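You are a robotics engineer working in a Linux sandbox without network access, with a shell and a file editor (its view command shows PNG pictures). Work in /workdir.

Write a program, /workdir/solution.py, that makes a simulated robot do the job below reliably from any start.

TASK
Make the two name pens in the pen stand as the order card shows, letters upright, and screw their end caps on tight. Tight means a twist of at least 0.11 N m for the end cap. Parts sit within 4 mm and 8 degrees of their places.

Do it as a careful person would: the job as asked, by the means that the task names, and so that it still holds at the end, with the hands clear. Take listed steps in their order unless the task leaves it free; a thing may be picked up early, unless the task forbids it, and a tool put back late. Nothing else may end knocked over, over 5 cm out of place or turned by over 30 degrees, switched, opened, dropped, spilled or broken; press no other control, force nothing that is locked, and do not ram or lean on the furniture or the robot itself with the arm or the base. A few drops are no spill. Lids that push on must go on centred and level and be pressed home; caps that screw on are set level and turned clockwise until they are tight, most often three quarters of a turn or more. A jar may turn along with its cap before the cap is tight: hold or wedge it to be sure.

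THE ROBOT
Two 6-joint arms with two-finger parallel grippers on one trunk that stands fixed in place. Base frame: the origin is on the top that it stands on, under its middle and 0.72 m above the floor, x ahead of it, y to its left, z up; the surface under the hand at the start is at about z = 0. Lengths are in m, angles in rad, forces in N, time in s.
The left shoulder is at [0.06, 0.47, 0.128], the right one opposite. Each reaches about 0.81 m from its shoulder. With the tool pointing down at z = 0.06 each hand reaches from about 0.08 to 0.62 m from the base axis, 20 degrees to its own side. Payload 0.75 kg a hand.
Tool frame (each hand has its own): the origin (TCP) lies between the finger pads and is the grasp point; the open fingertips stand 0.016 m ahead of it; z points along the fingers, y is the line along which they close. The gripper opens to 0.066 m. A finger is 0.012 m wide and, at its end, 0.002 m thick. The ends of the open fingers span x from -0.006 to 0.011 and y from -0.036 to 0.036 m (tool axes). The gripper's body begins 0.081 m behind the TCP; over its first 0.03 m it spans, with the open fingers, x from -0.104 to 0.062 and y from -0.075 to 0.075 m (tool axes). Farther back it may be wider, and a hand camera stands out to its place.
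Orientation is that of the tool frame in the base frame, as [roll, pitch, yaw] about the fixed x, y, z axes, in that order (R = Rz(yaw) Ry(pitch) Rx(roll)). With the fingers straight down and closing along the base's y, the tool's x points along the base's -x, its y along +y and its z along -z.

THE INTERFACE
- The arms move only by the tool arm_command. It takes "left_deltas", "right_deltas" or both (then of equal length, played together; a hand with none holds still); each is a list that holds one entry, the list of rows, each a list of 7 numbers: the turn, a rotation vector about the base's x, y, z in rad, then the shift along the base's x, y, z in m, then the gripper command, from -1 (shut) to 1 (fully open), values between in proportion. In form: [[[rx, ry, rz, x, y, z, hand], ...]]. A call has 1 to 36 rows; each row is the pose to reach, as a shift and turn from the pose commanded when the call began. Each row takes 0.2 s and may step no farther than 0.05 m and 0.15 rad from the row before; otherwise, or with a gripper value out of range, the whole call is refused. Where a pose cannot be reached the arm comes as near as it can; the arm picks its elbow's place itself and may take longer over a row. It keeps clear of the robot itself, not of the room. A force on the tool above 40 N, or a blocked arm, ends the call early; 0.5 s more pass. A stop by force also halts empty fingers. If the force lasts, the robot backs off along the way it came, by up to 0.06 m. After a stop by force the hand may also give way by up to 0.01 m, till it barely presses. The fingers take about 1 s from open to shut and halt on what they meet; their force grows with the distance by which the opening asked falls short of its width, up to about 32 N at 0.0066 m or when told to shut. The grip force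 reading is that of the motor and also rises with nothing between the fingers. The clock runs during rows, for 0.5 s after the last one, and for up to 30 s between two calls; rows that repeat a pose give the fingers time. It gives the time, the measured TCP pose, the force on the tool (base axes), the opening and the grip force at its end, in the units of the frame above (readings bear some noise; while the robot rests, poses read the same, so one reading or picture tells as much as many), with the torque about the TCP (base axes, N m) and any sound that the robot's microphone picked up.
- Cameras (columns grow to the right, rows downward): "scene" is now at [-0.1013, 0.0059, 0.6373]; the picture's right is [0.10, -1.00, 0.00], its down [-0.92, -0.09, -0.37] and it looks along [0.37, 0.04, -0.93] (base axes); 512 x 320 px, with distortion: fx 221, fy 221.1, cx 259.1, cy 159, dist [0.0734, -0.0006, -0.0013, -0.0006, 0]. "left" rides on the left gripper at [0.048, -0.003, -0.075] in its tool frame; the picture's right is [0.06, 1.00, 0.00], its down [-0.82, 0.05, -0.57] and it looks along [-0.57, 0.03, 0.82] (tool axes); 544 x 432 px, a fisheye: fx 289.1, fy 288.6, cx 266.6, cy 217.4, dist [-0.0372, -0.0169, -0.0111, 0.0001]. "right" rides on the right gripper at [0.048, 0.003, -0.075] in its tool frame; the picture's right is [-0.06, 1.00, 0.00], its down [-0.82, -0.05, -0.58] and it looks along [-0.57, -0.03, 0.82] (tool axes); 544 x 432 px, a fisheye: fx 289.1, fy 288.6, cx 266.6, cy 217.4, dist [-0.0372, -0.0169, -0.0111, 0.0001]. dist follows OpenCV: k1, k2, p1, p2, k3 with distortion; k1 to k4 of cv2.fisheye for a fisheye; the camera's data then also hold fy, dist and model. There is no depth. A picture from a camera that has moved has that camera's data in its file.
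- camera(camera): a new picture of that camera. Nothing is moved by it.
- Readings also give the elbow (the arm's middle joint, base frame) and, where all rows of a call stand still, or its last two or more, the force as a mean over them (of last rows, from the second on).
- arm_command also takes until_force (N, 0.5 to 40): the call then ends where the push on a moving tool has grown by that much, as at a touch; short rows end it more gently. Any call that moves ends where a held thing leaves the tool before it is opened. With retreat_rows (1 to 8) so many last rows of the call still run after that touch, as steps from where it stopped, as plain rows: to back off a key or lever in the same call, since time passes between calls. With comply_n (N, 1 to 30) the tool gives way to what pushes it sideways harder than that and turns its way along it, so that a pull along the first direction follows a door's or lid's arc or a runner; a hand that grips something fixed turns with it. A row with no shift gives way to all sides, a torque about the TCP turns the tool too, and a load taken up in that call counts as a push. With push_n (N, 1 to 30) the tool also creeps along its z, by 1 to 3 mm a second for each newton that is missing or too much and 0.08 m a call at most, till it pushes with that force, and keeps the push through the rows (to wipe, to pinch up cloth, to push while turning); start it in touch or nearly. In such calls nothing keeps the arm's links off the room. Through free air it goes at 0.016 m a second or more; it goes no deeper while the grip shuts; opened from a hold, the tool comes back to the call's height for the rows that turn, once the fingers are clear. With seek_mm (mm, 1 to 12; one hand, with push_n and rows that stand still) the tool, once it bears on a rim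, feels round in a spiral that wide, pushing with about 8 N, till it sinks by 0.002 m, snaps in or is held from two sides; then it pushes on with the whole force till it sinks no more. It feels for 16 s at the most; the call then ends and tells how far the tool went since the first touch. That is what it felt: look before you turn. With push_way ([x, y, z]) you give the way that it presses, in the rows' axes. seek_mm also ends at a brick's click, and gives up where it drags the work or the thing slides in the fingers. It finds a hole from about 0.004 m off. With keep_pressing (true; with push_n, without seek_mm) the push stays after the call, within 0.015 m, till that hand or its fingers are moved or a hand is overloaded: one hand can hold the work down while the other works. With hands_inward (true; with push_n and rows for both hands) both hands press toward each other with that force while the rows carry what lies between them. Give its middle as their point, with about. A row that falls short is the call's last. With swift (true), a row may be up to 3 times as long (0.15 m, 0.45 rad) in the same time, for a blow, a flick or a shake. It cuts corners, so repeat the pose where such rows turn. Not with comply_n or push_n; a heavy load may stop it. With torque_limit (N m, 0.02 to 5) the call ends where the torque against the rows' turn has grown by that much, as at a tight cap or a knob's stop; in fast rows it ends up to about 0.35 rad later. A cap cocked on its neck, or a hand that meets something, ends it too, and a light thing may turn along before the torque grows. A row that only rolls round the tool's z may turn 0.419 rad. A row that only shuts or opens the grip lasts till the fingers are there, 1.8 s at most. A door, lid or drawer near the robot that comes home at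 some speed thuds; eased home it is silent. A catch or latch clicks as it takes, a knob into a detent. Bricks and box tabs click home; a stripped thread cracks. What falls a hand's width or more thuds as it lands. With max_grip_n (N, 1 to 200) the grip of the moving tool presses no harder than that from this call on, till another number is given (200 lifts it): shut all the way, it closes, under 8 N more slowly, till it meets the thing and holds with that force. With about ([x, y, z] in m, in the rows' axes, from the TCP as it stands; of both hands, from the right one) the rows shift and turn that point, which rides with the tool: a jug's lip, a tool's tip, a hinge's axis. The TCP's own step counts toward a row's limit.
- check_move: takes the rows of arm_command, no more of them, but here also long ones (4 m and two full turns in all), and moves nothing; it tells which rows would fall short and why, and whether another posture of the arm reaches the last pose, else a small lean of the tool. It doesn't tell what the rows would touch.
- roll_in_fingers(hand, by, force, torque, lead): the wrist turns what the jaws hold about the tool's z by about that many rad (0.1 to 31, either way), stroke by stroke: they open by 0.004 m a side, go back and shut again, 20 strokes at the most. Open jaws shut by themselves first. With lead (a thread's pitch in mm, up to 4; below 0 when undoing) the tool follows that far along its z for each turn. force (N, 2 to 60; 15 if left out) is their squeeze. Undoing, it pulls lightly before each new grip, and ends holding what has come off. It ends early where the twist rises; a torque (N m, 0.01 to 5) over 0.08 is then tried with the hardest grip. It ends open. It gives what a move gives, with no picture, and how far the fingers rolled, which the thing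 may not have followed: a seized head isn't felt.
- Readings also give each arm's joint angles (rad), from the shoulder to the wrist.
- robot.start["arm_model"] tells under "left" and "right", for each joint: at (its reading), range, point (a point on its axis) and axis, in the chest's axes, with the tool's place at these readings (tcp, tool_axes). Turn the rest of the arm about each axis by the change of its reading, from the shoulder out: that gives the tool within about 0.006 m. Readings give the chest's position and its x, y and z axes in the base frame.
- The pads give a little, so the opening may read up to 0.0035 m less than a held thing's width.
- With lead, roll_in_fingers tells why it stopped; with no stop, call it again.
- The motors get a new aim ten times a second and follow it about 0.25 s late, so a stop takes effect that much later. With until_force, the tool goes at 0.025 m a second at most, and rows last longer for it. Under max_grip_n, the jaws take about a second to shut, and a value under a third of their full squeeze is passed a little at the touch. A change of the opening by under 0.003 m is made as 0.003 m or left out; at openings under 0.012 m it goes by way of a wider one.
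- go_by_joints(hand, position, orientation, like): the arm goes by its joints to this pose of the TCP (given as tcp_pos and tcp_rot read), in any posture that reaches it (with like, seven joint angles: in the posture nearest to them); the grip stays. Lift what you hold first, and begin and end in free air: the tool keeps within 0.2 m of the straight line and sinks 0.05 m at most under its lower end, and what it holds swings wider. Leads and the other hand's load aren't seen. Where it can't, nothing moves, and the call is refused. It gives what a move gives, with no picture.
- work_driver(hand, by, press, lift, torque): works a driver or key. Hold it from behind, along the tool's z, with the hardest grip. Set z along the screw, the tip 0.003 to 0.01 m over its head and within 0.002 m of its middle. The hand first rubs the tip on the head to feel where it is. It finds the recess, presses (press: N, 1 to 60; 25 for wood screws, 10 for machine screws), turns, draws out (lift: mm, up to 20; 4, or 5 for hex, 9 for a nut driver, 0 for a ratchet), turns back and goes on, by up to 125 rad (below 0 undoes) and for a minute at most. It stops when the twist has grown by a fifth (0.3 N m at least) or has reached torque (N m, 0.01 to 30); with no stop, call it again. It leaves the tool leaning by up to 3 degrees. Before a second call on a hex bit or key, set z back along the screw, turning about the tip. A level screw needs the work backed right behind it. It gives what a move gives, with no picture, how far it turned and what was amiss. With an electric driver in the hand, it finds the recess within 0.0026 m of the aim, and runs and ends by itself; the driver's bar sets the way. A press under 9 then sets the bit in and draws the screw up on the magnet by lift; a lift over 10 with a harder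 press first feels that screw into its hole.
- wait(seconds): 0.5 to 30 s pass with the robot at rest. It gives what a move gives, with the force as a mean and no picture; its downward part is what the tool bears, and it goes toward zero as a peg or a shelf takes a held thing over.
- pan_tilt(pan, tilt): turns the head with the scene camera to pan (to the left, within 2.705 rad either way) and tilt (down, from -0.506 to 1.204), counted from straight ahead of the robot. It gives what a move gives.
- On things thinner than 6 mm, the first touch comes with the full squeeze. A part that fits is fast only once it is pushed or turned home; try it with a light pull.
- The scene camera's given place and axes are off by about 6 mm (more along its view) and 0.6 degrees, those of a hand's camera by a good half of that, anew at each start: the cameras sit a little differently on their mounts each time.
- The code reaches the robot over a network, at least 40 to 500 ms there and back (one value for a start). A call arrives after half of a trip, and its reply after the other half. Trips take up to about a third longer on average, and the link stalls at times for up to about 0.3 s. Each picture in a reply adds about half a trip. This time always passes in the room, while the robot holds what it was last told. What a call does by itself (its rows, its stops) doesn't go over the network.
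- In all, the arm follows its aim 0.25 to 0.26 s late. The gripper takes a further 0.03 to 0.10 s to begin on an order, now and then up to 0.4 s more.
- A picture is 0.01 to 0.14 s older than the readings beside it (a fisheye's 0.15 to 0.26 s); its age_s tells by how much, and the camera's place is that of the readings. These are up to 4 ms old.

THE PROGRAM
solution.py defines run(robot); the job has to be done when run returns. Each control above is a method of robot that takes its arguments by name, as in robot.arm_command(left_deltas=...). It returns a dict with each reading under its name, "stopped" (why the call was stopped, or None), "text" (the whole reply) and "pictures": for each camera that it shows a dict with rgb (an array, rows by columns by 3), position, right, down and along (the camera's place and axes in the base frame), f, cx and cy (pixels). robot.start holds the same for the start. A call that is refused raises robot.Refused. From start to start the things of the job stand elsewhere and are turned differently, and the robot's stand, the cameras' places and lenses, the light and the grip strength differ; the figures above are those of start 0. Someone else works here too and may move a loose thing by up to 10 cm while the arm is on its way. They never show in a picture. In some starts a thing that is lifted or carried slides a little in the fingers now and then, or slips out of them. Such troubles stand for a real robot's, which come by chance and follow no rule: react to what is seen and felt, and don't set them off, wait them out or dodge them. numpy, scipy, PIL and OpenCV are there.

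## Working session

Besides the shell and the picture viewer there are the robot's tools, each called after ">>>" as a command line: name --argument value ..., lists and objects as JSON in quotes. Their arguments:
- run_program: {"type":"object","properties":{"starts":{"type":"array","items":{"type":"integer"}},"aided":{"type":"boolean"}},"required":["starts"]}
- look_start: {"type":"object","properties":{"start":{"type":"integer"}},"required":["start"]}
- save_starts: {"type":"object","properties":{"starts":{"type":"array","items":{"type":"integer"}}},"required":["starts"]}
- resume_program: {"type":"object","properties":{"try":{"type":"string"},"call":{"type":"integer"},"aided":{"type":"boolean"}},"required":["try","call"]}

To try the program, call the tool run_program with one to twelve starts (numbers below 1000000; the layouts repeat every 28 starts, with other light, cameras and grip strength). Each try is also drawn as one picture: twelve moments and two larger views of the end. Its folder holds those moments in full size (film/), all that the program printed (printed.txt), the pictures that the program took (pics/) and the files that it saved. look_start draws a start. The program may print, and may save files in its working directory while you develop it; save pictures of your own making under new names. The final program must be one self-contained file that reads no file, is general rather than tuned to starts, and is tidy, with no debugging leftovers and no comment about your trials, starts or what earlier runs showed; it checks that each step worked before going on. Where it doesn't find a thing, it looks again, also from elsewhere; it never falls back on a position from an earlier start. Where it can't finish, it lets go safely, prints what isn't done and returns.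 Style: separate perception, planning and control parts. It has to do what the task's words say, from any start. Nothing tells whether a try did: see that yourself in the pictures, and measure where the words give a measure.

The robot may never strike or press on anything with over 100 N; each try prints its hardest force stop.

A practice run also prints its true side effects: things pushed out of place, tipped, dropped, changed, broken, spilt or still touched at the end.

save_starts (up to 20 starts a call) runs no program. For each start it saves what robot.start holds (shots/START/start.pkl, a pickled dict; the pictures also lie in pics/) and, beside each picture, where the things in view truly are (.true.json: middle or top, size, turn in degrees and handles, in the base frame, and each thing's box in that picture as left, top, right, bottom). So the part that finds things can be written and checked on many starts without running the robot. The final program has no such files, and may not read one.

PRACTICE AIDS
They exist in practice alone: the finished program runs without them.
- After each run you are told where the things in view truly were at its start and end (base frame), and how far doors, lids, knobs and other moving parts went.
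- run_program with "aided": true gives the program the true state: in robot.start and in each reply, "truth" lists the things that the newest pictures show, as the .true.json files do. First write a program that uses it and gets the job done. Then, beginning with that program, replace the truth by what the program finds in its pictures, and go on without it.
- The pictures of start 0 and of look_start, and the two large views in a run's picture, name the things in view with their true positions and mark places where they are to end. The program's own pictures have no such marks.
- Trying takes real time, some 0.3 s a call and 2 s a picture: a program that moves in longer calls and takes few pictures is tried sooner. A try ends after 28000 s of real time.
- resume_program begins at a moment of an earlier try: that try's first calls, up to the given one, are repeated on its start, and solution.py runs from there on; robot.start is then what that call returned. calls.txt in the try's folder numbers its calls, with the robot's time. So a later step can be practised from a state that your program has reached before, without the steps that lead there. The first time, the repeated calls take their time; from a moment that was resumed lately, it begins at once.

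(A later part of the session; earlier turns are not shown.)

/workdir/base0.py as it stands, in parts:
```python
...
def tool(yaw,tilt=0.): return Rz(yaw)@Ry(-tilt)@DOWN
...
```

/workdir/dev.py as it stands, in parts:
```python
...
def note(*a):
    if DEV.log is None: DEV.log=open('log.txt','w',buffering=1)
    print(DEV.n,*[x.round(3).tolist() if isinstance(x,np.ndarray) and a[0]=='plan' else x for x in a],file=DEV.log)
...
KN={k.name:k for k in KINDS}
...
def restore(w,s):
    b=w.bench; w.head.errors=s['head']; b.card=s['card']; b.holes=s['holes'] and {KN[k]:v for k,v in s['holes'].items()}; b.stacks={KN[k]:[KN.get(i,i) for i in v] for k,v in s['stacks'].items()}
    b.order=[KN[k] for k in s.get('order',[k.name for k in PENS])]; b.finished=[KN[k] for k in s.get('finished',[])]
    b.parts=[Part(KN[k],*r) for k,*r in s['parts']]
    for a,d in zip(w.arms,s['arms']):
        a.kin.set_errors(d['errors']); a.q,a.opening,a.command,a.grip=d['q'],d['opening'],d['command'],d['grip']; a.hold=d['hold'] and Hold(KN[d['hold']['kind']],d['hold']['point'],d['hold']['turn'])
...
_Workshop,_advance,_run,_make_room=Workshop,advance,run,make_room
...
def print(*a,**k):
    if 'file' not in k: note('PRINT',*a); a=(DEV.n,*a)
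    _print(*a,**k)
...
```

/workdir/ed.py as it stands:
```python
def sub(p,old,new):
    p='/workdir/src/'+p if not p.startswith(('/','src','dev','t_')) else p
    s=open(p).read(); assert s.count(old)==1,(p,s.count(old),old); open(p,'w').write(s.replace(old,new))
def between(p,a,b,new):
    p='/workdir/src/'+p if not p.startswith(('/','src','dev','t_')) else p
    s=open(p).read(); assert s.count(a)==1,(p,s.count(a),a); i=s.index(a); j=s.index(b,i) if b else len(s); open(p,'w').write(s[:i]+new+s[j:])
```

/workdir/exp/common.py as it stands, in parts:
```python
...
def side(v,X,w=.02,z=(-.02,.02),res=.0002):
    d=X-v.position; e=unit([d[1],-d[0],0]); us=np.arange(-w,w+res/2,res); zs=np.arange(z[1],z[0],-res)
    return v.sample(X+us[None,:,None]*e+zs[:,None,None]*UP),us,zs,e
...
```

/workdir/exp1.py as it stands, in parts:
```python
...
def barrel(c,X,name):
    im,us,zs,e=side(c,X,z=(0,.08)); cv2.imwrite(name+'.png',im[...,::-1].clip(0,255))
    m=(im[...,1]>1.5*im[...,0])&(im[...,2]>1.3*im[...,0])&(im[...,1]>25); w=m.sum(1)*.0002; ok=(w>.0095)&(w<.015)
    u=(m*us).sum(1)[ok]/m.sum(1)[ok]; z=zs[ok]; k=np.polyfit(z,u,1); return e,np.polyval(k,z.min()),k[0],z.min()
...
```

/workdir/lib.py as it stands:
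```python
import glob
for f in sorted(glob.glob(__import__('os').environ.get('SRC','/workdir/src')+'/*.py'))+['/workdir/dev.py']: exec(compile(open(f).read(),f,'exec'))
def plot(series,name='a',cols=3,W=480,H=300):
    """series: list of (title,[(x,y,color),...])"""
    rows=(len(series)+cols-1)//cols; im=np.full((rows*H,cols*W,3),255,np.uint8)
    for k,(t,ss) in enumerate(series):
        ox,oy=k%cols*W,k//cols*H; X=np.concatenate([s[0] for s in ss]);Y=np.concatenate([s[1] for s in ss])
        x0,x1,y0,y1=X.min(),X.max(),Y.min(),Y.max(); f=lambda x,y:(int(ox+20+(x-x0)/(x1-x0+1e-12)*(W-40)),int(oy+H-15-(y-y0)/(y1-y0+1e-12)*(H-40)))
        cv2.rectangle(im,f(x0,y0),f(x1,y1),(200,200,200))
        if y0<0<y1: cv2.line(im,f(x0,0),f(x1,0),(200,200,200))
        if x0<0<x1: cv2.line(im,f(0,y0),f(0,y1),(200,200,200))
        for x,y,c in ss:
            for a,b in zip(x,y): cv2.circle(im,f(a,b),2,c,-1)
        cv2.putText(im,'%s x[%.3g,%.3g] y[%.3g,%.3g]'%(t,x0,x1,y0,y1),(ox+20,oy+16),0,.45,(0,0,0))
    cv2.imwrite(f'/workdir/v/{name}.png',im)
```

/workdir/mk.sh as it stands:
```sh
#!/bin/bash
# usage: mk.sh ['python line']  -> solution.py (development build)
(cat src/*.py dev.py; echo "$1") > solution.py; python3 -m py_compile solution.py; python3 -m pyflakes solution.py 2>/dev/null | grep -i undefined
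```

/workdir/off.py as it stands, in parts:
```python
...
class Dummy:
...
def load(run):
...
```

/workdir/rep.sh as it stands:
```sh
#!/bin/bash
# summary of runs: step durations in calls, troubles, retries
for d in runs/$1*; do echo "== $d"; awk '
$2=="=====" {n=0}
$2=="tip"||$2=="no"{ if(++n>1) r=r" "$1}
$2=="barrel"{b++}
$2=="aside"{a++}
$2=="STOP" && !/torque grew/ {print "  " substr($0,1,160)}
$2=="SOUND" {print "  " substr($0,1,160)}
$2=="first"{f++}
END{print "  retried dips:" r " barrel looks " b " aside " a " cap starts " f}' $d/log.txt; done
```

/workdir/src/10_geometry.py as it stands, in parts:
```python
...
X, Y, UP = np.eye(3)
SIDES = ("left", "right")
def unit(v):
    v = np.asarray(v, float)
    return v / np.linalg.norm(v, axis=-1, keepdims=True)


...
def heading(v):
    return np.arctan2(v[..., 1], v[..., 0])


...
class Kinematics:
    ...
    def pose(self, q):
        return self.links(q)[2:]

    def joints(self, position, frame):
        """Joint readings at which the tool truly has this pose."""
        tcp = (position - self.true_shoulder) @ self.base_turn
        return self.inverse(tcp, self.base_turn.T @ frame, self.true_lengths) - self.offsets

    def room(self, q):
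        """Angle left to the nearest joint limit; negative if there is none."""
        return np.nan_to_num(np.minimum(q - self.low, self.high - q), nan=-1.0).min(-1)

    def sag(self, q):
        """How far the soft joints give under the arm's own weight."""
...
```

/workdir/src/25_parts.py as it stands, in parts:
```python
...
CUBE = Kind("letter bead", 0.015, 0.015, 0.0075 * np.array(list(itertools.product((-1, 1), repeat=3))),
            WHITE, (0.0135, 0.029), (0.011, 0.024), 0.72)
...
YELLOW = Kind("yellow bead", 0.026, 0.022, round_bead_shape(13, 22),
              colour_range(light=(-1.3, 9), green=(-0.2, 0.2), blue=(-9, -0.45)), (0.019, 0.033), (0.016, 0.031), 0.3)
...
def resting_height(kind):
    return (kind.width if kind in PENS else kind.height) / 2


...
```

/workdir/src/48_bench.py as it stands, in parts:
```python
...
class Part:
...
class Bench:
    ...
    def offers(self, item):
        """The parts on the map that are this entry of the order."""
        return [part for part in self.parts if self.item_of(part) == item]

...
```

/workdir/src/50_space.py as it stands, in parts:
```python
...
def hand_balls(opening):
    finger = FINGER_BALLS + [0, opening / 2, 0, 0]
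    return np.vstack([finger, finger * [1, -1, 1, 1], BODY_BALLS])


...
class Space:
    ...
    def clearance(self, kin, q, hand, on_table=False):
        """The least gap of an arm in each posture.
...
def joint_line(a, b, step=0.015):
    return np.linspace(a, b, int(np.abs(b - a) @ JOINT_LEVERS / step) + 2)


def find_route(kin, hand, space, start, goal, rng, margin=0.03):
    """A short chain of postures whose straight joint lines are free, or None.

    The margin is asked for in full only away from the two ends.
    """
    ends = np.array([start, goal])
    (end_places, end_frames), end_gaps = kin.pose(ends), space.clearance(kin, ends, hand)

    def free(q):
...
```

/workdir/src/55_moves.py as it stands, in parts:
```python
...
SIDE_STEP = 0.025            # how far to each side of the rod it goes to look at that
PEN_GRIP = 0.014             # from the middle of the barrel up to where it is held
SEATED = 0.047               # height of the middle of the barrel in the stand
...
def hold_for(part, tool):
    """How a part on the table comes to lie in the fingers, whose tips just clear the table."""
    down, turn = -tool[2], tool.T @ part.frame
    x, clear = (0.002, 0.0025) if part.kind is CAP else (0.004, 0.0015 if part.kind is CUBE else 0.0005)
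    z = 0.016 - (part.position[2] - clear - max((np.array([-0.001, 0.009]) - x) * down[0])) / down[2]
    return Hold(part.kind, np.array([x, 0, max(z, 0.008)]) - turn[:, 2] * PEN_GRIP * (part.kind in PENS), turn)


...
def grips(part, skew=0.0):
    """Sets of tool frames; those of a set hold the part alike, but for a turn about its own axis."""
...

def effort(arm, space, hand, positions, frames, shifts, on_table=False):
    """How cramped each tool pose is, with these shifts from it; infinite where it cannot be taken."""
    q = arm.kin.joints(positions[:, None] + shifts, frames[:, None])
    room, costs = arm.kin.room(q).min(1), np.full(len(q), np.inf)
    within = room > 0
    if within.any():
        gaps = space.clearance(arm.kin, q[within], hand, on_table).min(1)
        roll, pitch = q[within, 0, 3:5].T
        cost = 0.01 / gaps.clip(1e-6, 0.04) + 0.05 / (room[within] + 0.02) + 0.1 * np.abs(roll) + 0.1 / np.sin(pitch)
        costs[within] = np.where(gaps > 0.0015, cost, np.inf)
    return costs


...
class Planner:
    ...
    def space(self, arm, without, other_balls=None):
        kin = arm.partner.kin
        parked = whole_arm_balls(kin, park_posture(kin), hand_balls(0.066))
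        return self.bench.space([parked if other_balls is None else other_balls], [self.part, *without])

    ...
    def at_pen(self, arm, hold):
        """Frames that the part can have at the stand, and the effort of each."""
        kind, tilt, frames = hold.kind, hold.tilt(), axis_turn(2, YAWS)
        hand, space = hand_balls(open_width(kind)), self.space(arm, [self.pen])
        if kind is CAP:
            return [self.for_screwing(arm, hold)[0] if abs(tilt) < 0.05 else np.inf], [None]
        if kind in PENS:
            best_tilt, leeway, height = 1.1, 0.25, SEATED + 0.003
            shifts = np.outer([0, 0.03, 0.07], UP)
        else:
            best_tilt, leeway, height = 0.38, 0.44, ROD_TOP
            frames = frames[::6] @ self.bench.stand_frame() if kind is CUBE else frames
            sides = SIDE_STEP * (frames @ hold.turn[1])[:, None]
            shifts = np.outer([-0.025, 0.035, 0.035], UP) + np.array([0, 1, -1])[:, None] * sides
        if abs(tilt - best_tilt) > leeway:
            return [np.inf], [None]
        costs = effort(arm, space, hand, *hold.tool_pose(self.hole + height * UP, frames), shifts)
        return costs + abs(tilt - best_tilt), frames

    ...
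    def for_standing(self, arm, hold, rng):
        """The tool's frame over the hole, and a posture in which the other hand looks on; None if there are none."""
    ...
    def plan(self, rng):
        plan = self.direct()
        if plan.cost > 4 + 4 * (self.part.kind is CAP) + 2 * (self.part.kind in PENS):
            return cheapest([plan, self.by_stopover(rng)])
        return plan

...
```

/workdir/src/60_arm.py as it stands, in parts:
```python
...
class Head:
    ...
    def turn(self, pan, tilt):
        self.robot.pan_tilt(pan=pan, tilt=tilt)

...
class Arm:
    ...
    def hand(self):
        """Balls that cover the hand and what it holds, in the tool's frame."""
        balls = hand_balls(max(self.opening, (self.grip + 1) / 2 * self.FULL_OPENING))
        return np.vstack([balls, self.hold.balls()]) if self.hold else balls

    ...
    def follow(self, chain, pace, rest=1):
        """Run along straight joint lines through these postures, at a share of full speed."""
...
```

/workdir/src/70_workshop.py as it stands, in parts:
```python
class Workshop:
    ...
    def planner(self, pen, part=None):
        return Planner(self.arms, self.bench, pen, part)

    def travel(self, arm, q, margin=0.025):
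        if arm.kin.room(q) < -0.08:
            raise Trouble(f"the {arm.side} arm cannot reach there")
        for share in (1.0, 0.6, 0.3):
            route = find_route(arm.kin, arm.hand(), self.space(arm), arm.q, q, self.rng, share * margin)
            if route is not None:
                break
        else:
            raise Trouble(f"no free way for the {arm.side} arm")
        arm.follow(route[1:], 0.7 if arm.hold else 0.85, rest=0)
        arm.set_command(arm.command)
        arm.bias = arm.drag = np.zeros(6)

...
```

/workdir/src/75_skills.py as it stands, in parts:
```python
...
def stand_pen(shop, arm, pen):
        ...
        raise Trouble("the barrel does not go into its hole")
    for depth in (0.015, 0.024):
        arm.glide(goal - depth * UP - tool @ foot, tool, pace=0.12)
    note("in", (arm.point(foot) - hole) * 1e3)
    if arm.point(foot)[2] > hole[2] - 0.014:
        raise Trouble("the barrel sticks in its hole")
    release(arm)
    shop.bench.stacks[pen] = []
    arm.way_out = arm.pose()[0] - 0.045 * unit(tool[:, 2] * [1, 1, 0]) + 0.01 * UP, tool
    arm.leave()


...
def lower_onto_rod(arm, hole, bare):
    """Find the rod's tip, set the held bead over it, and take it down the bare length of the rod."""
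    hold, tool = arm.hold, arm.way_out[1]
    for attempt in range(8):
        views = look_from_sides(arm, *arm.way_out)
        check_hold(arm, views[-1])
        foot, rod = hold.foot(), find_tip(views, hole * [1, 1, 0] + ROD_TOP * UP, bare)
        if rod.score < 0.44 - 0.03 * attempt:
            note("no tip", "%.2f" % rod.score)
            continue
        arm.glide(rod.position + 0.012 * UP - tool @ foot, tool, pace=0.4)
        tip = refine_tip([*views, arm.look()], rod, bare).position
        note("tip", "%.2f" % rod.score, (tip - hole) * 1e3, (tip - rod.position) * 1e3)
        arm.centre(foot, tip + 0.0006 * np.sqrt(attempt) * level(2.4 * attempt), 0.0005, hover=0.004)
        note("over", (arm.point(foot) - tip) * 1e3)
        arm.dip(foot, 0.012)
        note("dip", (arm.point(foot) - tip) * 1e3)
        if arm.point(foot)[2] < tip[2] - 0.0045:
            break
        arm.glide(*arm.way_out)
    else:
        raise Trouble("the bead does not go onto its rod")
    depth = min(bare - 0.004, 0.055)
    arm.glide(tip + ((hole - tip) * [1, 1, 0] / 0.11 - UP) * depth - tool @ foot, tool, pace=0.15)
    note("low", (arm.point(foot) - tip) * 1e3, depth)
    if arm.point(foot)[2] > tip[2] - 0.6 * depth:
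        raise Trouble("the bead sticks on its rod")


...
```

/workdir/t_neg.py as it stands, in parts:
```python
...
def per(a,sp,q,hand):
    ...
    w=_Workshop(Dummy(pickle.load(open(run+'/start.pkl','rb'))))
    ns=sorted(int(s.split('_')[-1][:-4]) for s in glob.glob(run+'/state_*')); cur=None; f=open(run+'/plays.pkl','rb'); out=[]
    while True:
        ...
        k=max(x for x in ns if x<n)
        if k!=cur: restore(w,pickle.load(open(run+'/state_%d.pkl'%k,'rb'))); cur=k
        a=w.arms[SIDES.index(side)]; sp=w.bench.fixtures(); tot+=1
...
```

```bash
cd /workdir && cp -r src old/src_065 && python3 - <<'EOF'
from ed import *
sub('src/50_space.py','''def find_route(kin, hand''','''def way_clear(kin, hand, space, q):
    """Postures that lead the hand, in small steps, out of the obstacles that it reaches into."""
    ways, chain = unit(np.array([way for way in itertools.product((-1, 0, 1), repeat=3) if any(way)])), []
    while len(chain) < 15 and space.clearance(kin, q, hand) < (0.005 if chain else 0.0):
        position, frame = kin.pose(q)
        near = kin.joints(position + 0.004 * ways, frame)
        near = near[kin.room(near) > -0.08]
        if not len(near):
            break
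        q = near[np.argmax(space.clearance(kin, near, hand))]
        chain.append(q)
    return chain


def find_route(kin, hand''')
sub('src/70_workshop.py','''        for share in (1.0, 0.6, 0.3):
            route = find_route(arm.kin, arm.hand(), self.space(arm), arm.q, q, self.rng, share * margin)
''','''        hand, space = arm.hand(), self.space(arm)
        escape = way_clear(arm.kin, hand, space, arm.q)
        if escape:
            note("escape", len(escape), space.clearance(arm.kin, np.array([arm.q, escape[-1]]), hand) * 1e3)
            arm.follow(escape, 0.2)
        for share in (1.0, 0.6, 0.3):
            route = find_route(arm.kin, hand, space, arm.q, q, self.rng, share * margin)
''')
sub('src/55_moves.py','''def effort(arm, space''','''def way_back(tools):
    """The shift by which an open hand in each of these frames leaves a standing barrel."""
    return 0.01 * UP - 0.03 * unit(tools[..., 2] * [1, 1, 0])


def effort(arm, space''')
sub('src/55_moves.py','''            shifts = np.outer([0, 0.03, 0.07], UP)
''','''            backs = way_back(frames @ hold.turn.T)[:, None]
            shifts = np.outer([0, 0.03, 0.07, 0], UP) + np.array([0, 0, 0, 1])[:, None] * backs
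''')
sub('src/75_skills.py','''arm.pose()[0] - 0.045 * unit(tool[:, 2] * [1, 1, 0]) + 0.01 * UP, tool''','''arm.pose()[0] + way_back(tool), tool''')
EOF
cat > t_stand.py <<'EOF'
from off import *
from lib import _Workshop
seen=set()
for run in sorted(glob.glob('runs/06[1245]_*'))[int(sys.argv[1])::2]:
    s=int(run.split('start')[1])%28
    w=_Workshop(Dummy(pickle.load(open(run+'/start.pkl','rb')))); out=[]
    for line in open(run+'/log.txt'):
        t=line.split()
        if len(t)>5 and t[1]=='=====' and t[2]==t[4] and t[5]=='pen':
            restore(w,pickle.load(open(run+'/state_%s.pkl'%t[0],'rb'))); pen=KN[t[2]+' pen']; part=w.bench.offers(pen)
            if not part: continue
            P=w.planner(pen,part[0]); pl=P.plan(w.rng)
            if pl.direct:
                h=hold_for(part[0],pl.tool); c,_=P.at_pen(pl.arm,h); tool,q=P.for_standing(pl.arm,h,w.rng)
                out.append('%s %.1f n%d %s'%(pl.arm.side[0],pl.cost,np.isfinite(c).sum(),'NOWIT' if q is None else '%.0f'%np.degrees(heading(tool[:,2]))))
            else: out.append('stop %.1f'%pl.cost)
    print('%02d'%s,' | '.join(out),flush=True)
EOF
export OMP_NUM_THREADS=1; (python3 t_stand.py 0 > /tmp/n0 & python3 t_stand.py 1 > /tmp/n1; wait); (SRC=/workdir/old/src_065 python3 t_stand.py 0 > /tmp/o0 & SRC=/workdir/old/src_065 python3 t_stand.py 1 > /tmp/o1; wait); paste -d'#' <(cat /tmp/o0 /tmp/o1) <(cat /tmp/n0 /tmp/n1) | sed 's/^0 //; s/#0 [0-9]* /   =>  /' | sort
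```

```text
00 r 1.7 n14 150 | r 1.9 n5 150   =>  r 1.7 n10 150 | r 1.9 n2 30
01 r 1.7 n14 -15 | r 1.8 n5 15   =>  r 1.7 n14 -15 | r 1.8 n3 30
02 r 1.7 n14 -15 | r 1.7 n5 15   =>  r 1.7 n14 -15 | r 1.7 n5 15
02 r 1.7 n14 -15 | r 1.7 n5 15   =>  r 1.7 n14 -15 | r 1.7 n5 15
03 r 1.8 n6 120 | r 1.7 n7 135   =>  r 1.8 n5 120 | r 1.7 n7 135
04 r 1.7 n13 135 | r 1.7 n5 15   =>  r 1.7 n13 135 | r 1.8 n2 30
05 r 1.7 n8 15 | r 2.0 n12 0   =>  r 1.7 n8 15 | r 2.0 n12 15
06 r 2.1 n14 -15 | r 1.8 n8 -15   =>  r 2.1 n13 -15 | r 1.8 n6 -0
06 r 2.1 n14 -15 | r 1.9 n8 -15   =>  r 2.1 n13 -15 | r 1.9 n5 15
07 r 1.9 n6 15 | r 1.7 n12 -0   =>  r 1.9 n5 120 | r 1.7 n12 135
07 r 1.9 n6 15 | r 1.7 n12 -0   =>  r 1.9 n5 120 | r 1.7 n12 135
08 r 1.8 n9 135 | r 1.7 n11 150   =>  r 1.8 n8 135 | r 1.7 n7 135
08 r 1.8 n9 135 | r 1.7 n11 150   =>  r 1.8 n8 135 | r 1.7 n7 135
09 r 1.8 n8 120 | r 2.0 n13 135   =>  r 1.8 n8 120 | r 2.0 n11 135
09 r 1.8 n8 120 | r 2.0 n13 135   =>  r 1.8 n8 120 | r 2.0 n11 135
10 r 2.1 n14 -15 | r 1.7 n5 15   =>  r 2.1 n14 135 | r 1.8 n2 30
10 r 2.1 n14 -15 | r 1.7 n5 15   =>  r 2.1 n14 135 | r 1.8 n3 30
11 l 1.8 n18 -150 | r 1.8 n5 135   =>  l 1.8 n15 30 | r 1.8 n5 135
11 l 1.8 n18 -150 | r 1.8 n5 135   =>  l 1.8 n15 30 | r 1.8 n5 135
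12 r 1.8 n6 30 | r 1.8 n10 120   =>  r 1.8 n6 30 | r 1.8 n10 120
12 r 1.8 n6 30 | r 1.8 n10 120   =>  r 1.8 n6 30 | r 1.8 n10 120
13 r 1.9 n5 30 | r 1.8 n10 120   =>  r 1.9 n5 30 | r 1.8 n10 120
13 r 1.9 n5 30 | r 1.8 n10 120   =>  r 1.9 n5 30 | r 1.8 n10 120
14 r 1.7 n10 120 | r 1.7 n13 135   =>  r 1.7 n10 120 | r 1.7 n12 135
14 r 1.7 n10 120 | r 1.7 n13 135   =>  r 1.7 n10 120 | r 1.7 n13 135
15 r 2.0 n4 120 | r 2.1 n7 135   =>  r 2.0 n4 120 | r 2.1 n7 135
15 r 2.0 n4 120 | r 2.2 n7 135   =>  r 2.0 n4 120 | r 2.2 n7 135
16 r 1.7 n8 15 | r 1.9 n11 0   =>  r 1.7 n8 15 | r 1.9 n10 15
16 r 1.7 n8 15 | r 1.9 n11 0   =>  r 1.7 n8 15 | r 2.0 n10 15
17 r 1.8 n8 120 | r 1.7 n12 135   =>  r 1.8 n8 120 | r 1.7 n12 135
17 r 1.8 n8 120 | r 1.7 n12 135   =>  r 1.8 n8 120 | r 1.7 n12 135
18 r 1.8 n16 135 | r 1.7 n8 -15   =>  r 1.8 n14 135 | r 1.7 n7 -0
18 r 1.8 n16 135 | r 1.7 n8 -15   =>  r 1.8 n14 135 | r 1.7 n7 -0
19 r 1.8 n6 30 | r 1.7 n10 15   =>  r 1.8 n6 30 | r 1.8 n10 120
21 r 1.8 n6 30 | r 1.9 n10 120   =>  r 1.8 n6 30 | r 1.9 n10 120
25 stop 6.6 | r 1.9 n3 150   =>  stop 6.6 | r 1.9 n3 150
27 r 1.7 n15 -15 | r 1.7 n7 0   =>  r 1.7 n15 -15 | r 1.7 n6 15
```

```bash
cd /workdir && ./mk.sh "RESUME=('065_start92',586);LIMIT=1"
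```

```text
(no output)
```

>>> resume_program --try "065_start92" --call 586

```text
start 92: the program ran to its end; ended at 884 s after 33 calls; force stops 1, the hardest at 51 N; side effects: none; picture: runs/066_start92/film.png
truly, at the start (base frame, m): teal pen middle [0.254, -0.219, 0.006], turned 170.0 degrees; letter bead middle [0.32, 0.339, 0.008], turned -28.0 degrees; letter bead middle [0.364, 0.079, 0.008], turned 11.0 degrees; letter bead middle [0.102, 0.048, 0.008], turned -76.0 degrees; letter bead middle [-0.029, 0.231, 0.008], turned 118.0 degrees; letter bead middle [0.369, 0.039, 0.008], turned 7.0 degrees; letter bead middle [0.32, -0.145, 0.008], turned -99.0 degrees; pink round bead middle [0.062, 0.163, 0.007], turned -174.0 degrees; purple pen middle [0.351, -0.273, 0.006], turned -165.0 degrees; yellow round bead middle [0.086, -0.139, 0.011], turned -137.0 degrees; letter bead middle [0.082, -0.024, 0.008], turned 123.0 degrees; letter bead middle [0.219, 0.353, 0.008], turned 146.0 degrees; letter bead middle [0.14, -0.114, 0.008], turned -146.0 degrees; letter bead middle [0.349, 0.003, 0.008], turned 5.0 degrees; yellow round bead middle [0.192, -0.264, 0.011], turned 113.0 degrees; end cap middle [0.03, -0.233, 0.007], turned 152.0 degrees
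truly, at the end (base frame, m): teal pen middle [0.221, 0.046, 0.099], turned -108.0 degrees; letter bead middle [0.221, 0.045, 0.091], turned 141.0 degrees; letter bead middle [0.222, 0.046, 0.106], turned -45.0 degrees; letter bead middle [0.222, 0.046, 0.136], turned -35.0 degrees; letter bead middle [0.221, 0.046, 0.121], turned -130.0 degrees; letter bead middle [0.223, 0.046, 0.151], turned 56.0 degrees; letter bead middle [0.223, 0.046, 0.166], turned -123.0 degrees; pink round bead middle [0.223, 0.046, 0.181], turned 65.0 degrees; purple pen middle [0.217, -0.047, 0.099], turned -99.0 degrees; yellow round bead middle [0.217, -0.047, 0.095], turned 76.0 degrees; letter bead middle [0.082, -0.024, 0.008], turned 123.0 degrees; letter bead middle [0.219, 0.353, 0.008], turned 146.0 degrees; letter bead middle [0.14, -0.114, 0.008], turned -146.0 degrees; letter bead middle [0.349, 0.003, 0.008], turned 5.0 degrees; yellow round bead middle [0.192, -0.264, 0.011], turned 113.0 degrees; end cap middle [0.031, -0.237, 0.007], turned 154.0 degrees
619 calls 619 t 883.7 real 34
```

```bash
cd /workdir && cat runs/066_start92/log.txt | cut -c1-160 | head -8; ./mk.sh "RESUME=('065_start92',583);LIMIT=1"
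```

```text
586 ===== purple pen yellow bead t 0
586 plan yellow bead right 1.0 [0.084, -0.137, 0.011] True
586 escape 5 [-12.4   5.3]
591 inspect yellow bead 0.58 [ 0.  -0.3  0. ] 0 [0. 0. 1.]
593 inspect yellow bead 0.59 [-0.6  0.   0. ] 0 [0. 0. 1.]
597 inspect yellow bead 0.58 [-0.6 -0.2  0. ] 0 [0. 0. 1.]
598 grip 0.0227 [-0.4 -1.   0.8]
600 hold 0.71 [ 0.3 -0.3  0.2] -0.06
```

>>> resume_program --try "065_start92" --call 583

```text
start 92: the program ran to its end; ended at 889 s after 34 calls; force stops 0; side effects: none; picture: runs/067_start92/film.png
truly, at the start (base frame, m): teal pen middle [0.254, -0.219, 0.006], turned 170.0 degrees; letter bead middle [0.32, 0.339, 0.008], turned -28.0 degrees; letter bead middle [0.364, 0.079, 0.008], turned 11.0 degrees; letter bead middle [0.102, 0.048, 0.008], turned -76.0 degrees; letter bead middle [-0.029, 0.231, 0.008], turned 118.0 degrees; letter bead middle [0.369, 0.039, 0.008], turned 7.0 degrees; letter bead middle [0.32, -0.145, 0.008], turned -99.0 degrees; pink round bead middle [0.062, 0.163, 0.007], turned -174.0 degrees; purple pen middle [0.351, -0.273, 0.006], turned -165.0 degrees; yellow round bead middle [0.086, -0.139, 0.011], turned -137.0 degrees; letter bead middle [0.082, -0.024, 0.008], turned 123.0 degrees; letter bead middle [0.219, 0.353, 0.008], turned 146.0 degrees; letter bead middle [0.14, -0.114, 0.008], turned -146.0 degrees; letter bead middle [0.349, 0.003, 0.008], turned 5.0 degrees; yellow round bead middle [0.192, -0.264, 0.011], turned 113.0 degrees; end cap middle [0.03, -0.233, 0.007], turned 152.0 degrees
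truly, at the end (base frame, m): teal pen middle [0.221, 0.046, 0.099], turned -108.0 degrees; letter bead middle [0.221, 0.045, 0.091], turned 141.0 degrees; letter bead middle [0.222, 0.046, 0.106], turned -45.0 degrees; letter bead middle [0.222, 0.046, 0.136], turned -35.0 degrees; letter bead middle [0.221, 0.046, 0.121], turned -130.0 degrees; letter bead middle [0.223, 0.046, 0.151], turned 56.0 degrees; letter bead middle [0.223, 0.046, 0.166], turned -123.0 degrees; pink round bead middle [0.223, 0.046, 0.181], turned 65.0 degrees; purple pen middle [0.22, -0.044, 0.099], turned -59.0 degrees; yellow round bead middle [0.22, -0.043, 0.095], turned 87.0 degrees; letter bead middle [0.082, -0.024, 0.008], turned 123.0 degrees; letter bead middle [0.219, 0.353, 0.008], turned 146.0 degrees; letter bead middle [0.14, -0.114, 0.008], turned -146.0 degrees; letter bead middle [0.349, 0.003, 0.008], turned 5.0 degrees; yellow round bead middle [0.192, -0.264, 0.011], turned 113.0 degrees; end cap middle [0.031, -0.237, 0.007], turned 154.0 degrees
617 calls 617 t 889.0 real 47
```

```bash
cd /workdir && cat > t_neg2.py <<'EOF'
exec(open('t_neg.py').read().split('tot=0')[0])
from collections import defaultdict
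R=defaultdict(list)
for run in sorted(glob.glob('runs/06[1245]_*')):
    w=_Workshop(Dummy(pickle.load(open(run+'/start.pkl','rb'))))
    ns=sorted(int(s.split('_')[-1][:-4]) for s in glob.glob(run+'/state_*')); cur=None; f=open(run+'/plays.pkl','rb')
    tags={}
    for line in open(run+'/log.txt'):
        t=line.split()
        if len(t)>2 and t[1]=='=====': tags[int(t[0])]=('pen' if t[2]==t[4] else 'cap' if 'cap' in line else 'room' if t[2]=='room' else 'bead',t[2])
    while True:
        try: n,side,fn,q,c,cmd,q2,h=pickle.load(f)
        except EOFError: break
        k=max([x for x in ns if x<n] or [ns[0]])
        if k!=cur: restore(w,pickle.load(open(run+'/state_%d.pkl'%k,'rb'))); cur=k
        a=w.arms[SIDES.index(side)]; pen=KN.get(tags[k][1]+' pen'); what=tags[k][0] if n>ns[0] else 'survey'
        sp=w.bench.space(without=w.bench.parts+([] if fn=='travel' else [pen]))
        path=np.vstack([joint_line(x,y) for x,y in zip(cmd,cmd[1:])]) if len(cmd)>1 and fn=='travel' else None
        if path is not None:
            path=path+a.kin.sag(path); cl=sp.clearance(a.kin,path,hand_balls(.034)); x=path[3:][np.argmin(cl[3:])] if len(path)>4 else q2
        else: x=q2
        g=per(a,sp,x,hand_balls(.034 if what!='cap' else .02))
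        if g[0]<-.001: R[(what,fn,g[1],'finger' if g[2]<26 else int(g[2]))].append((round(g[0]*1e3),run.split('start')[1],n))
for k,v in sorted(R.items(),key=str): print(k,len(v),sorted(v)[:3])
EOF
python3 t_neg2.py; ./rep.sh 065 | paste - - | cut -c1-200; grep -n "end cap" runs/065_start92/log.txt | cut -c1-140
```

```text
0 ('bead', 'glide', 'col0.014', 36) 5 [(-10, '66', 625), (-6, '94', 618), (-6, '98', 633)]
0 ('bead', 'travel', 'box3', 43) 3 [(-14, '64', 525), (-6, '95', 141), (-3, '56', 477)]
0 ('bead', 'travel', 'post', 43) 2 [(-4, '57', 497), (-3, '62', 508)]
0 ('pen', 'glide', 'box3', 43) 5 [(-22, '64', 522), (-20, '92', 583), (-12, '95', 138)]
0 ('pen', 'glide', 'post', 43) 21 [(-28, '100', 489), (-27, '72', 565), (-19, '57', 496)]
0 ('pen', 'glide', 'post', 49) 1 [(-9, '63', 125)]
== runs/065_start100	  retried dips: 546 552 588 631 barrel looks 7 aside  cap starts 2
== runs/065_start101	  retried dips: barrel looks 7 aside  cap starts 2
== runs/065_start102	  retried dips: 260 347 363 378 389 407 425 440 barrel looks 6 aside 1 cap starts 2
== runs/065_start91	  retried dips: barrel looks 9 aside 1 cap starts 2
== runs/065_start92	  586 STOP stops so far: 1, the hardest at 51 N | stopped in row 8 (right hand): the force on the tool passed its limit at 51 N (the readings are from after the s
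  588 STOP stops so far: 2, the hardest at 57 N | stopped in row 3 (right hand): the force on the tool passed its limit at 57 N (the readings are from after the s	  590 STOP stops so far: 3, the harde
  592 STOP stops so far: 4, the hardest at 57 N | stopped in row 5 (right hand): the force on the tool passed its limit at 50 N (the readings are from after the s	  594 STOP stops so far: 5, the harde
  596 STOP stops so far: 6, the hardest at 57 N | stopped in row 5 (right hand): the force on the tool passed its limit at 43 N (the readings are from after the s	  retried dips: barrel looks 8 aside 
== runs/065_start93	  retried dips: 421 barrel looks 15 aside 1 cap starts 2
== runs/065_start94	  retried dips: 218 barrel looks 7 aside 1 cap starts 2
== runs/065_start95	  retried dips: barrel looks 7 aside 1 cap starts 2
== runs/065_start96	  retried dips: barrel looks 7 aside 2 cap starts 2
== runs/065_start97	  retried dips: 708 barrel looks 6 aside 2 cap starts 2
== runs/065_start98	  retried dips: barrel looks 6 aside 1 cap starts 2
== runs/065_start99	  retried dips: barrel looks 9 aside 1 cap starts 2
118:394 ===== teal pen end cap t 575
119:394 plan end cap right 3.9 [0.028, -0.231, 0.007] False
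120:399 inspect end cap 0.64 [-0.5 -0.3  0. ] 0 [0. 0. 1.]
121:401 inspect end cap 0.66 [-0.3 -0.2  0. ] 0 [0. 0. 1.]
122:407 inspect end cap 0.72 [-0.3 -0.1  0. ] 0 [0. 0. 1.]
127:418 plan end cap right 3.9 [0.064, -0.23, 0.007] False
128:421 inspect end cap 0.71 [0. 0. 0.] 0 [0. 0. 1.]
129:423 inspect end cap 0.73 [ 0.3 -0.1  0. ] 0 [0. 0. 1.]
130:429 inspect end cap 0.73 [0.  0.5 0. ] 0 [0. 0. 1.]
135:440 plan end cap left 2.7 [0.101, 0.098, 0.007] True
136:445 inspect end cap 0.64 [0.2 1.5 0. ] 0 [ 0. -0.  1.]
137:447 inspect end cap 0.64 [0.1 0.3 0. ] 0 [ 0. -0.  1.]
138:452 inspect end cap 0.67 [-0.  -0.1  0. ] 0 [ 0. -0.  1.]
210:599 PRINT Not done on the purple pen: yellow bead, letter bead T, letter bead O, letter bead O, letter bead S, yellow bead, end cap, tig
```

```bash
cd /workdir && awk '$1>=318 && $1<=500' runs/065_start102/log.txt | grep -v inspect | cut -c1-130; cp -r src /tmp/src_deep; sed -i 's/np.outer(\[-0.025, 0.035, 0.035\], UP)/np.outer([-0.045, 0.035, 0.035], UP)/' /tmp/src_deep/55_moves.py; cat > t_deep.py <<'EOF'
from off import *
from lib import _Workshop
seen=set()
for run in sorted(glob.glob('runs/06[1245]_*')):
    s=int(run.split('start')[1])%28
    if s in seen or s==8 and '92' in run: continue
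    seen.add(s)
    w=_Workshop(Dummy(pickle.load(open(run+'/start.pkl','rb')))); out=[]
    ns=sorted(int(x.split('_')[-1][:-4]) for x in glob.glob(run+'/state_*'))
    for n in ns:
        restore(w,pickle.load(open(run+'/state_%d.pkl'%n,'rb')))
        if len(w.bench.stacks)==2: break
    pen=w.bench.order[1]; P=w.planner(pen)
    for kind in (CUBE,YELLOW):
        m=Part(kind,resting_height(kind)*UP)
        for a in w.arms:
            c=np.array([min(P.at_pen(a,hold_for(m,t[0]))[0]) for t in grips(m)])
            out.append('%.1f/%d'%(c.min(),(c<2).sum()))
    print('%02d'%s,' '.join(out),flush=True)
EOF
export OMP_NUM_THREADS=1; (python3 t_deep.py > /tmp/o0 & SRC=/tmp/src_deep python3 t_deep.py > /tmp/n0; wait); paste -d'#' /tmp/o0 /tmp/n0 | sed 's/^0 //; s/#0 [0-9]* /  => /' | sort
```

```text
319 grip 0.0223 [-0.2 -0.5  0.5]
321 hold 0.66 [0.2 0.1 0.1] 0.22
327 hold 0.72 [0.2 0.2 0.1] 0.16
329 tip 0.60 [  4.2  -0.  147.4] [0. 0. 0.]
339 over [-0.9 -0.6  4.8]
340 dip [ 1.6  2.2 -1.1]
345 hold 0.68 [0.2 0.2 0.1] 0.21
347 tip 0.63 [  4.1  -0.1 147.4] [0. 0. 0.]
355 over [-0.4 -0.5  4.6]
356 dip [ 0.9  2.3 -1.4]
361 hold 0.69 [0.2 0.3 0.1] 0.20
363 tip 0.61 [  4.5   0.5 147.4] [-0.1  0.1  0. ]
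370 over [-0.1 -1.4  4.1]
371 dip [ 1.6  0.7 -1.5]
376 hold 0.69 [0.1 0.2 0. ] 0.22
378 tip 0.61 [  4.3   0.2 147.4] [0. 0. 0.]
381 over [0.2 0.  4.8]
382 dip [ 1.8  1.9 -1.3]
387 hold 0.69 [0.  0.2 0. ] 0.22
389 tip 0.61 [  3.2   0.3 147.4] [ 0.1 -0.1  0. ]
399 over [-1.  -0.3  4.1]
400 dip [ 0.4  2.1 -1.1]
405 hold 0.68 [0.  0.2 0. ] 0.22
407 tip 0.62 [  3.6   0.8 147.4] [0.1 0.2 0. ]
417 over [ 1.6 -1.2  4.1]
418 dip [ 3.1  2.2 -1.7]
423 hold 0.69 [-0.   0.2 -0. ] 0.26
425 tip 0.61 [  3.1   3.4 147.4] [-0.1 -0.1  0. ]
432 over [-1.   0.3  4.7]
433 dip [ 1.3  3.  -1.4]
438 hold 0.73 [-0.1  0.2 -0. ] 0.22
440 tip 0.64 [  1.8   2.8 147.4] [ 0.1 -0.   0. ]
448 over [-1.4 -1.7  4.9]
449 dip [-0.4  1.5 -1.2]
450 PRINT Trouble with the purple pen: the bead does not go onto its rod
452 aside [ 400. -300.   11.]
455 hold 0.65 [-0.1  0.2 -0. ] 0.22
460 ===== purple pen yellow bead t 575
460 plan yellow bead right 1.0 [0.398, -0.303, 0.011] True
470 grip 0.0226 [0.8 0.1 1. ]
472 hold 0.65 [ 0.  -0.3  0. ] 0.06
478 hold 0.73 [ 0.1 -0.3  0. ] 0.06
480 tip 0.62 [  0.5   4.6 147.4] [0.1 0.1 0. ]
484 over [-0.2 -0.4  3.6]
485 dip [ 0.6  1.2 -7.9]
486 low [ -0.4  -0.2 -25.2] 0.023000000000000024
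489 check [0.6 0.7 0.8 0.8] [0.4 0.3 0.5 0.6] [0. 0. 2. 0.]
493 stack 0.49 0.50 [0.9 3.7 0. ] [-0.4  0.1  0. ]
493 ===== purple pen end cap t 611
493 plan end cap right 2.8 [0.22, -0.319, 0.007] True
00 0.5/8 0.6/8 0.4/8 0.6/8  => 0.5/8 0.6/8 0.5/8 0.7/8
01 0.5/8 0.8/3 0.5/8 0.7/5  => 0.5/8 2.4/0 0.5/8 1.0/5
02 0.5/8 0.8/3 0.5/8 0.7/5  => 0.5/8 2.5/0 0.5/8 1.0/5
03 0.6/8 0.5/5 0.6/8 0.5/6  => 0.6/8 0.5/5 0.6/8 0.5/6
04 0.5/8 0.8/3 0.5/8 0.7/5  => 0.5/8 1.9/1 0.5/8 0.9/5
05 0.7/7 0.5/6 0.6/7 0.5/7  => 0.7/7 0.5/6 0.8/7 0.5/7
06 0.6/4 0.5/8 0.5/5 0.6/8  => 0.6/4 0.6/8 0.5/5 0.6/8
07 0.6/7 0.5/7 0.6/7 0.5/7  => 0.7/7 0.5/7 0.7/7 0.5/7
08 0.7/4 0.5/8 0.7/6 0.5/8  => 1.3/2 0.5/8 0.9/6 0.5/8
09 0.6/7 0.5/6 0.6/8 0.5/7  => 0.7/7 0.5/6 0.7/8 0.5/7
10 0.5/8 0.8/3 0.5/8 0.7/5  => 0.5/8 2.0/1 0.5/8 0.9/5
11 0.5/8 0.7/3 0.5/8 0.6/4  => 0.6/8 0.7/3 0.6/8 0.6/4
12 0.5/8 0.6/4 0.6/8 0.5/5  => 0.6/8 0.6/4 0.6/8 0.5/5
13 0.5/8 0.6/4 0.6/8 0.5/5  => 0.6/8 0.6/4 0.6/8 0.5/5
14 0.8/3 0.5/8 0.7/5 0.5/8  => 2.0/1 0.5/8 1.0/5 0.5/8
15 0.6/8 0.5/8 0.6/8 0.5/8  => 0.6/8 0.5/8 0.7/8 0.5/8
16 0.6/7 0.5/7 0.6/8 0.5/7  => 0.7/7 0.5/7 0.7/8 0.5/7
17 0.6/7 0.5/6 0.6/7 0.5/7  => 0.7/7 0.5/6 0.7/7 0.5/7
18 0.6/4 0.5/8 0.5/5 0.6/8  => 0.6/4 0.6/8 0.5/5 0.6/8
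19 0.6/8 0.6/4 0.6/8 0.5/5  => 0.6/8 0.6/4 0.6/8 0.5/5
21 0.5/8 0.6/4 0.6/8 0.5/5  => 0.6/8 0.6/4 0.6/8 0.5/5
25 0.5/8 0.6/8 0.5/8 0.6/8  => 0.5/8 0.6/8 0.5/8 0.7/8
27 0.5/7 0.6/7 0.5/7 0.6/8  => 0.5/7 0.7/7 0.5/7 0.7/8
```

```bash
cd /workdir && python3 - <<'EOF'
from ed import *
sub('src/55_moves.py','''np.outer([-0.025, 0.035, 0.035], UP)''','''np.outer([0.01 - THREAD_DEPTH, 0.035, 0.035], UP)''')
sub('src/55_moves.py','''PEN_GRIP = 0.014 ''','''THREAD_DEPTH = 0.055         # how far it takes a bead down the rod at the most
PEN_GRIP = 0.014 ''')
sub('src/75_skills.py','''min(bare - 0.004, 0.055)''','''min(bare - 0.004, THREAD_DEPTH)''')
EOF
./mk.sh ''
```

```text
(no output)
```

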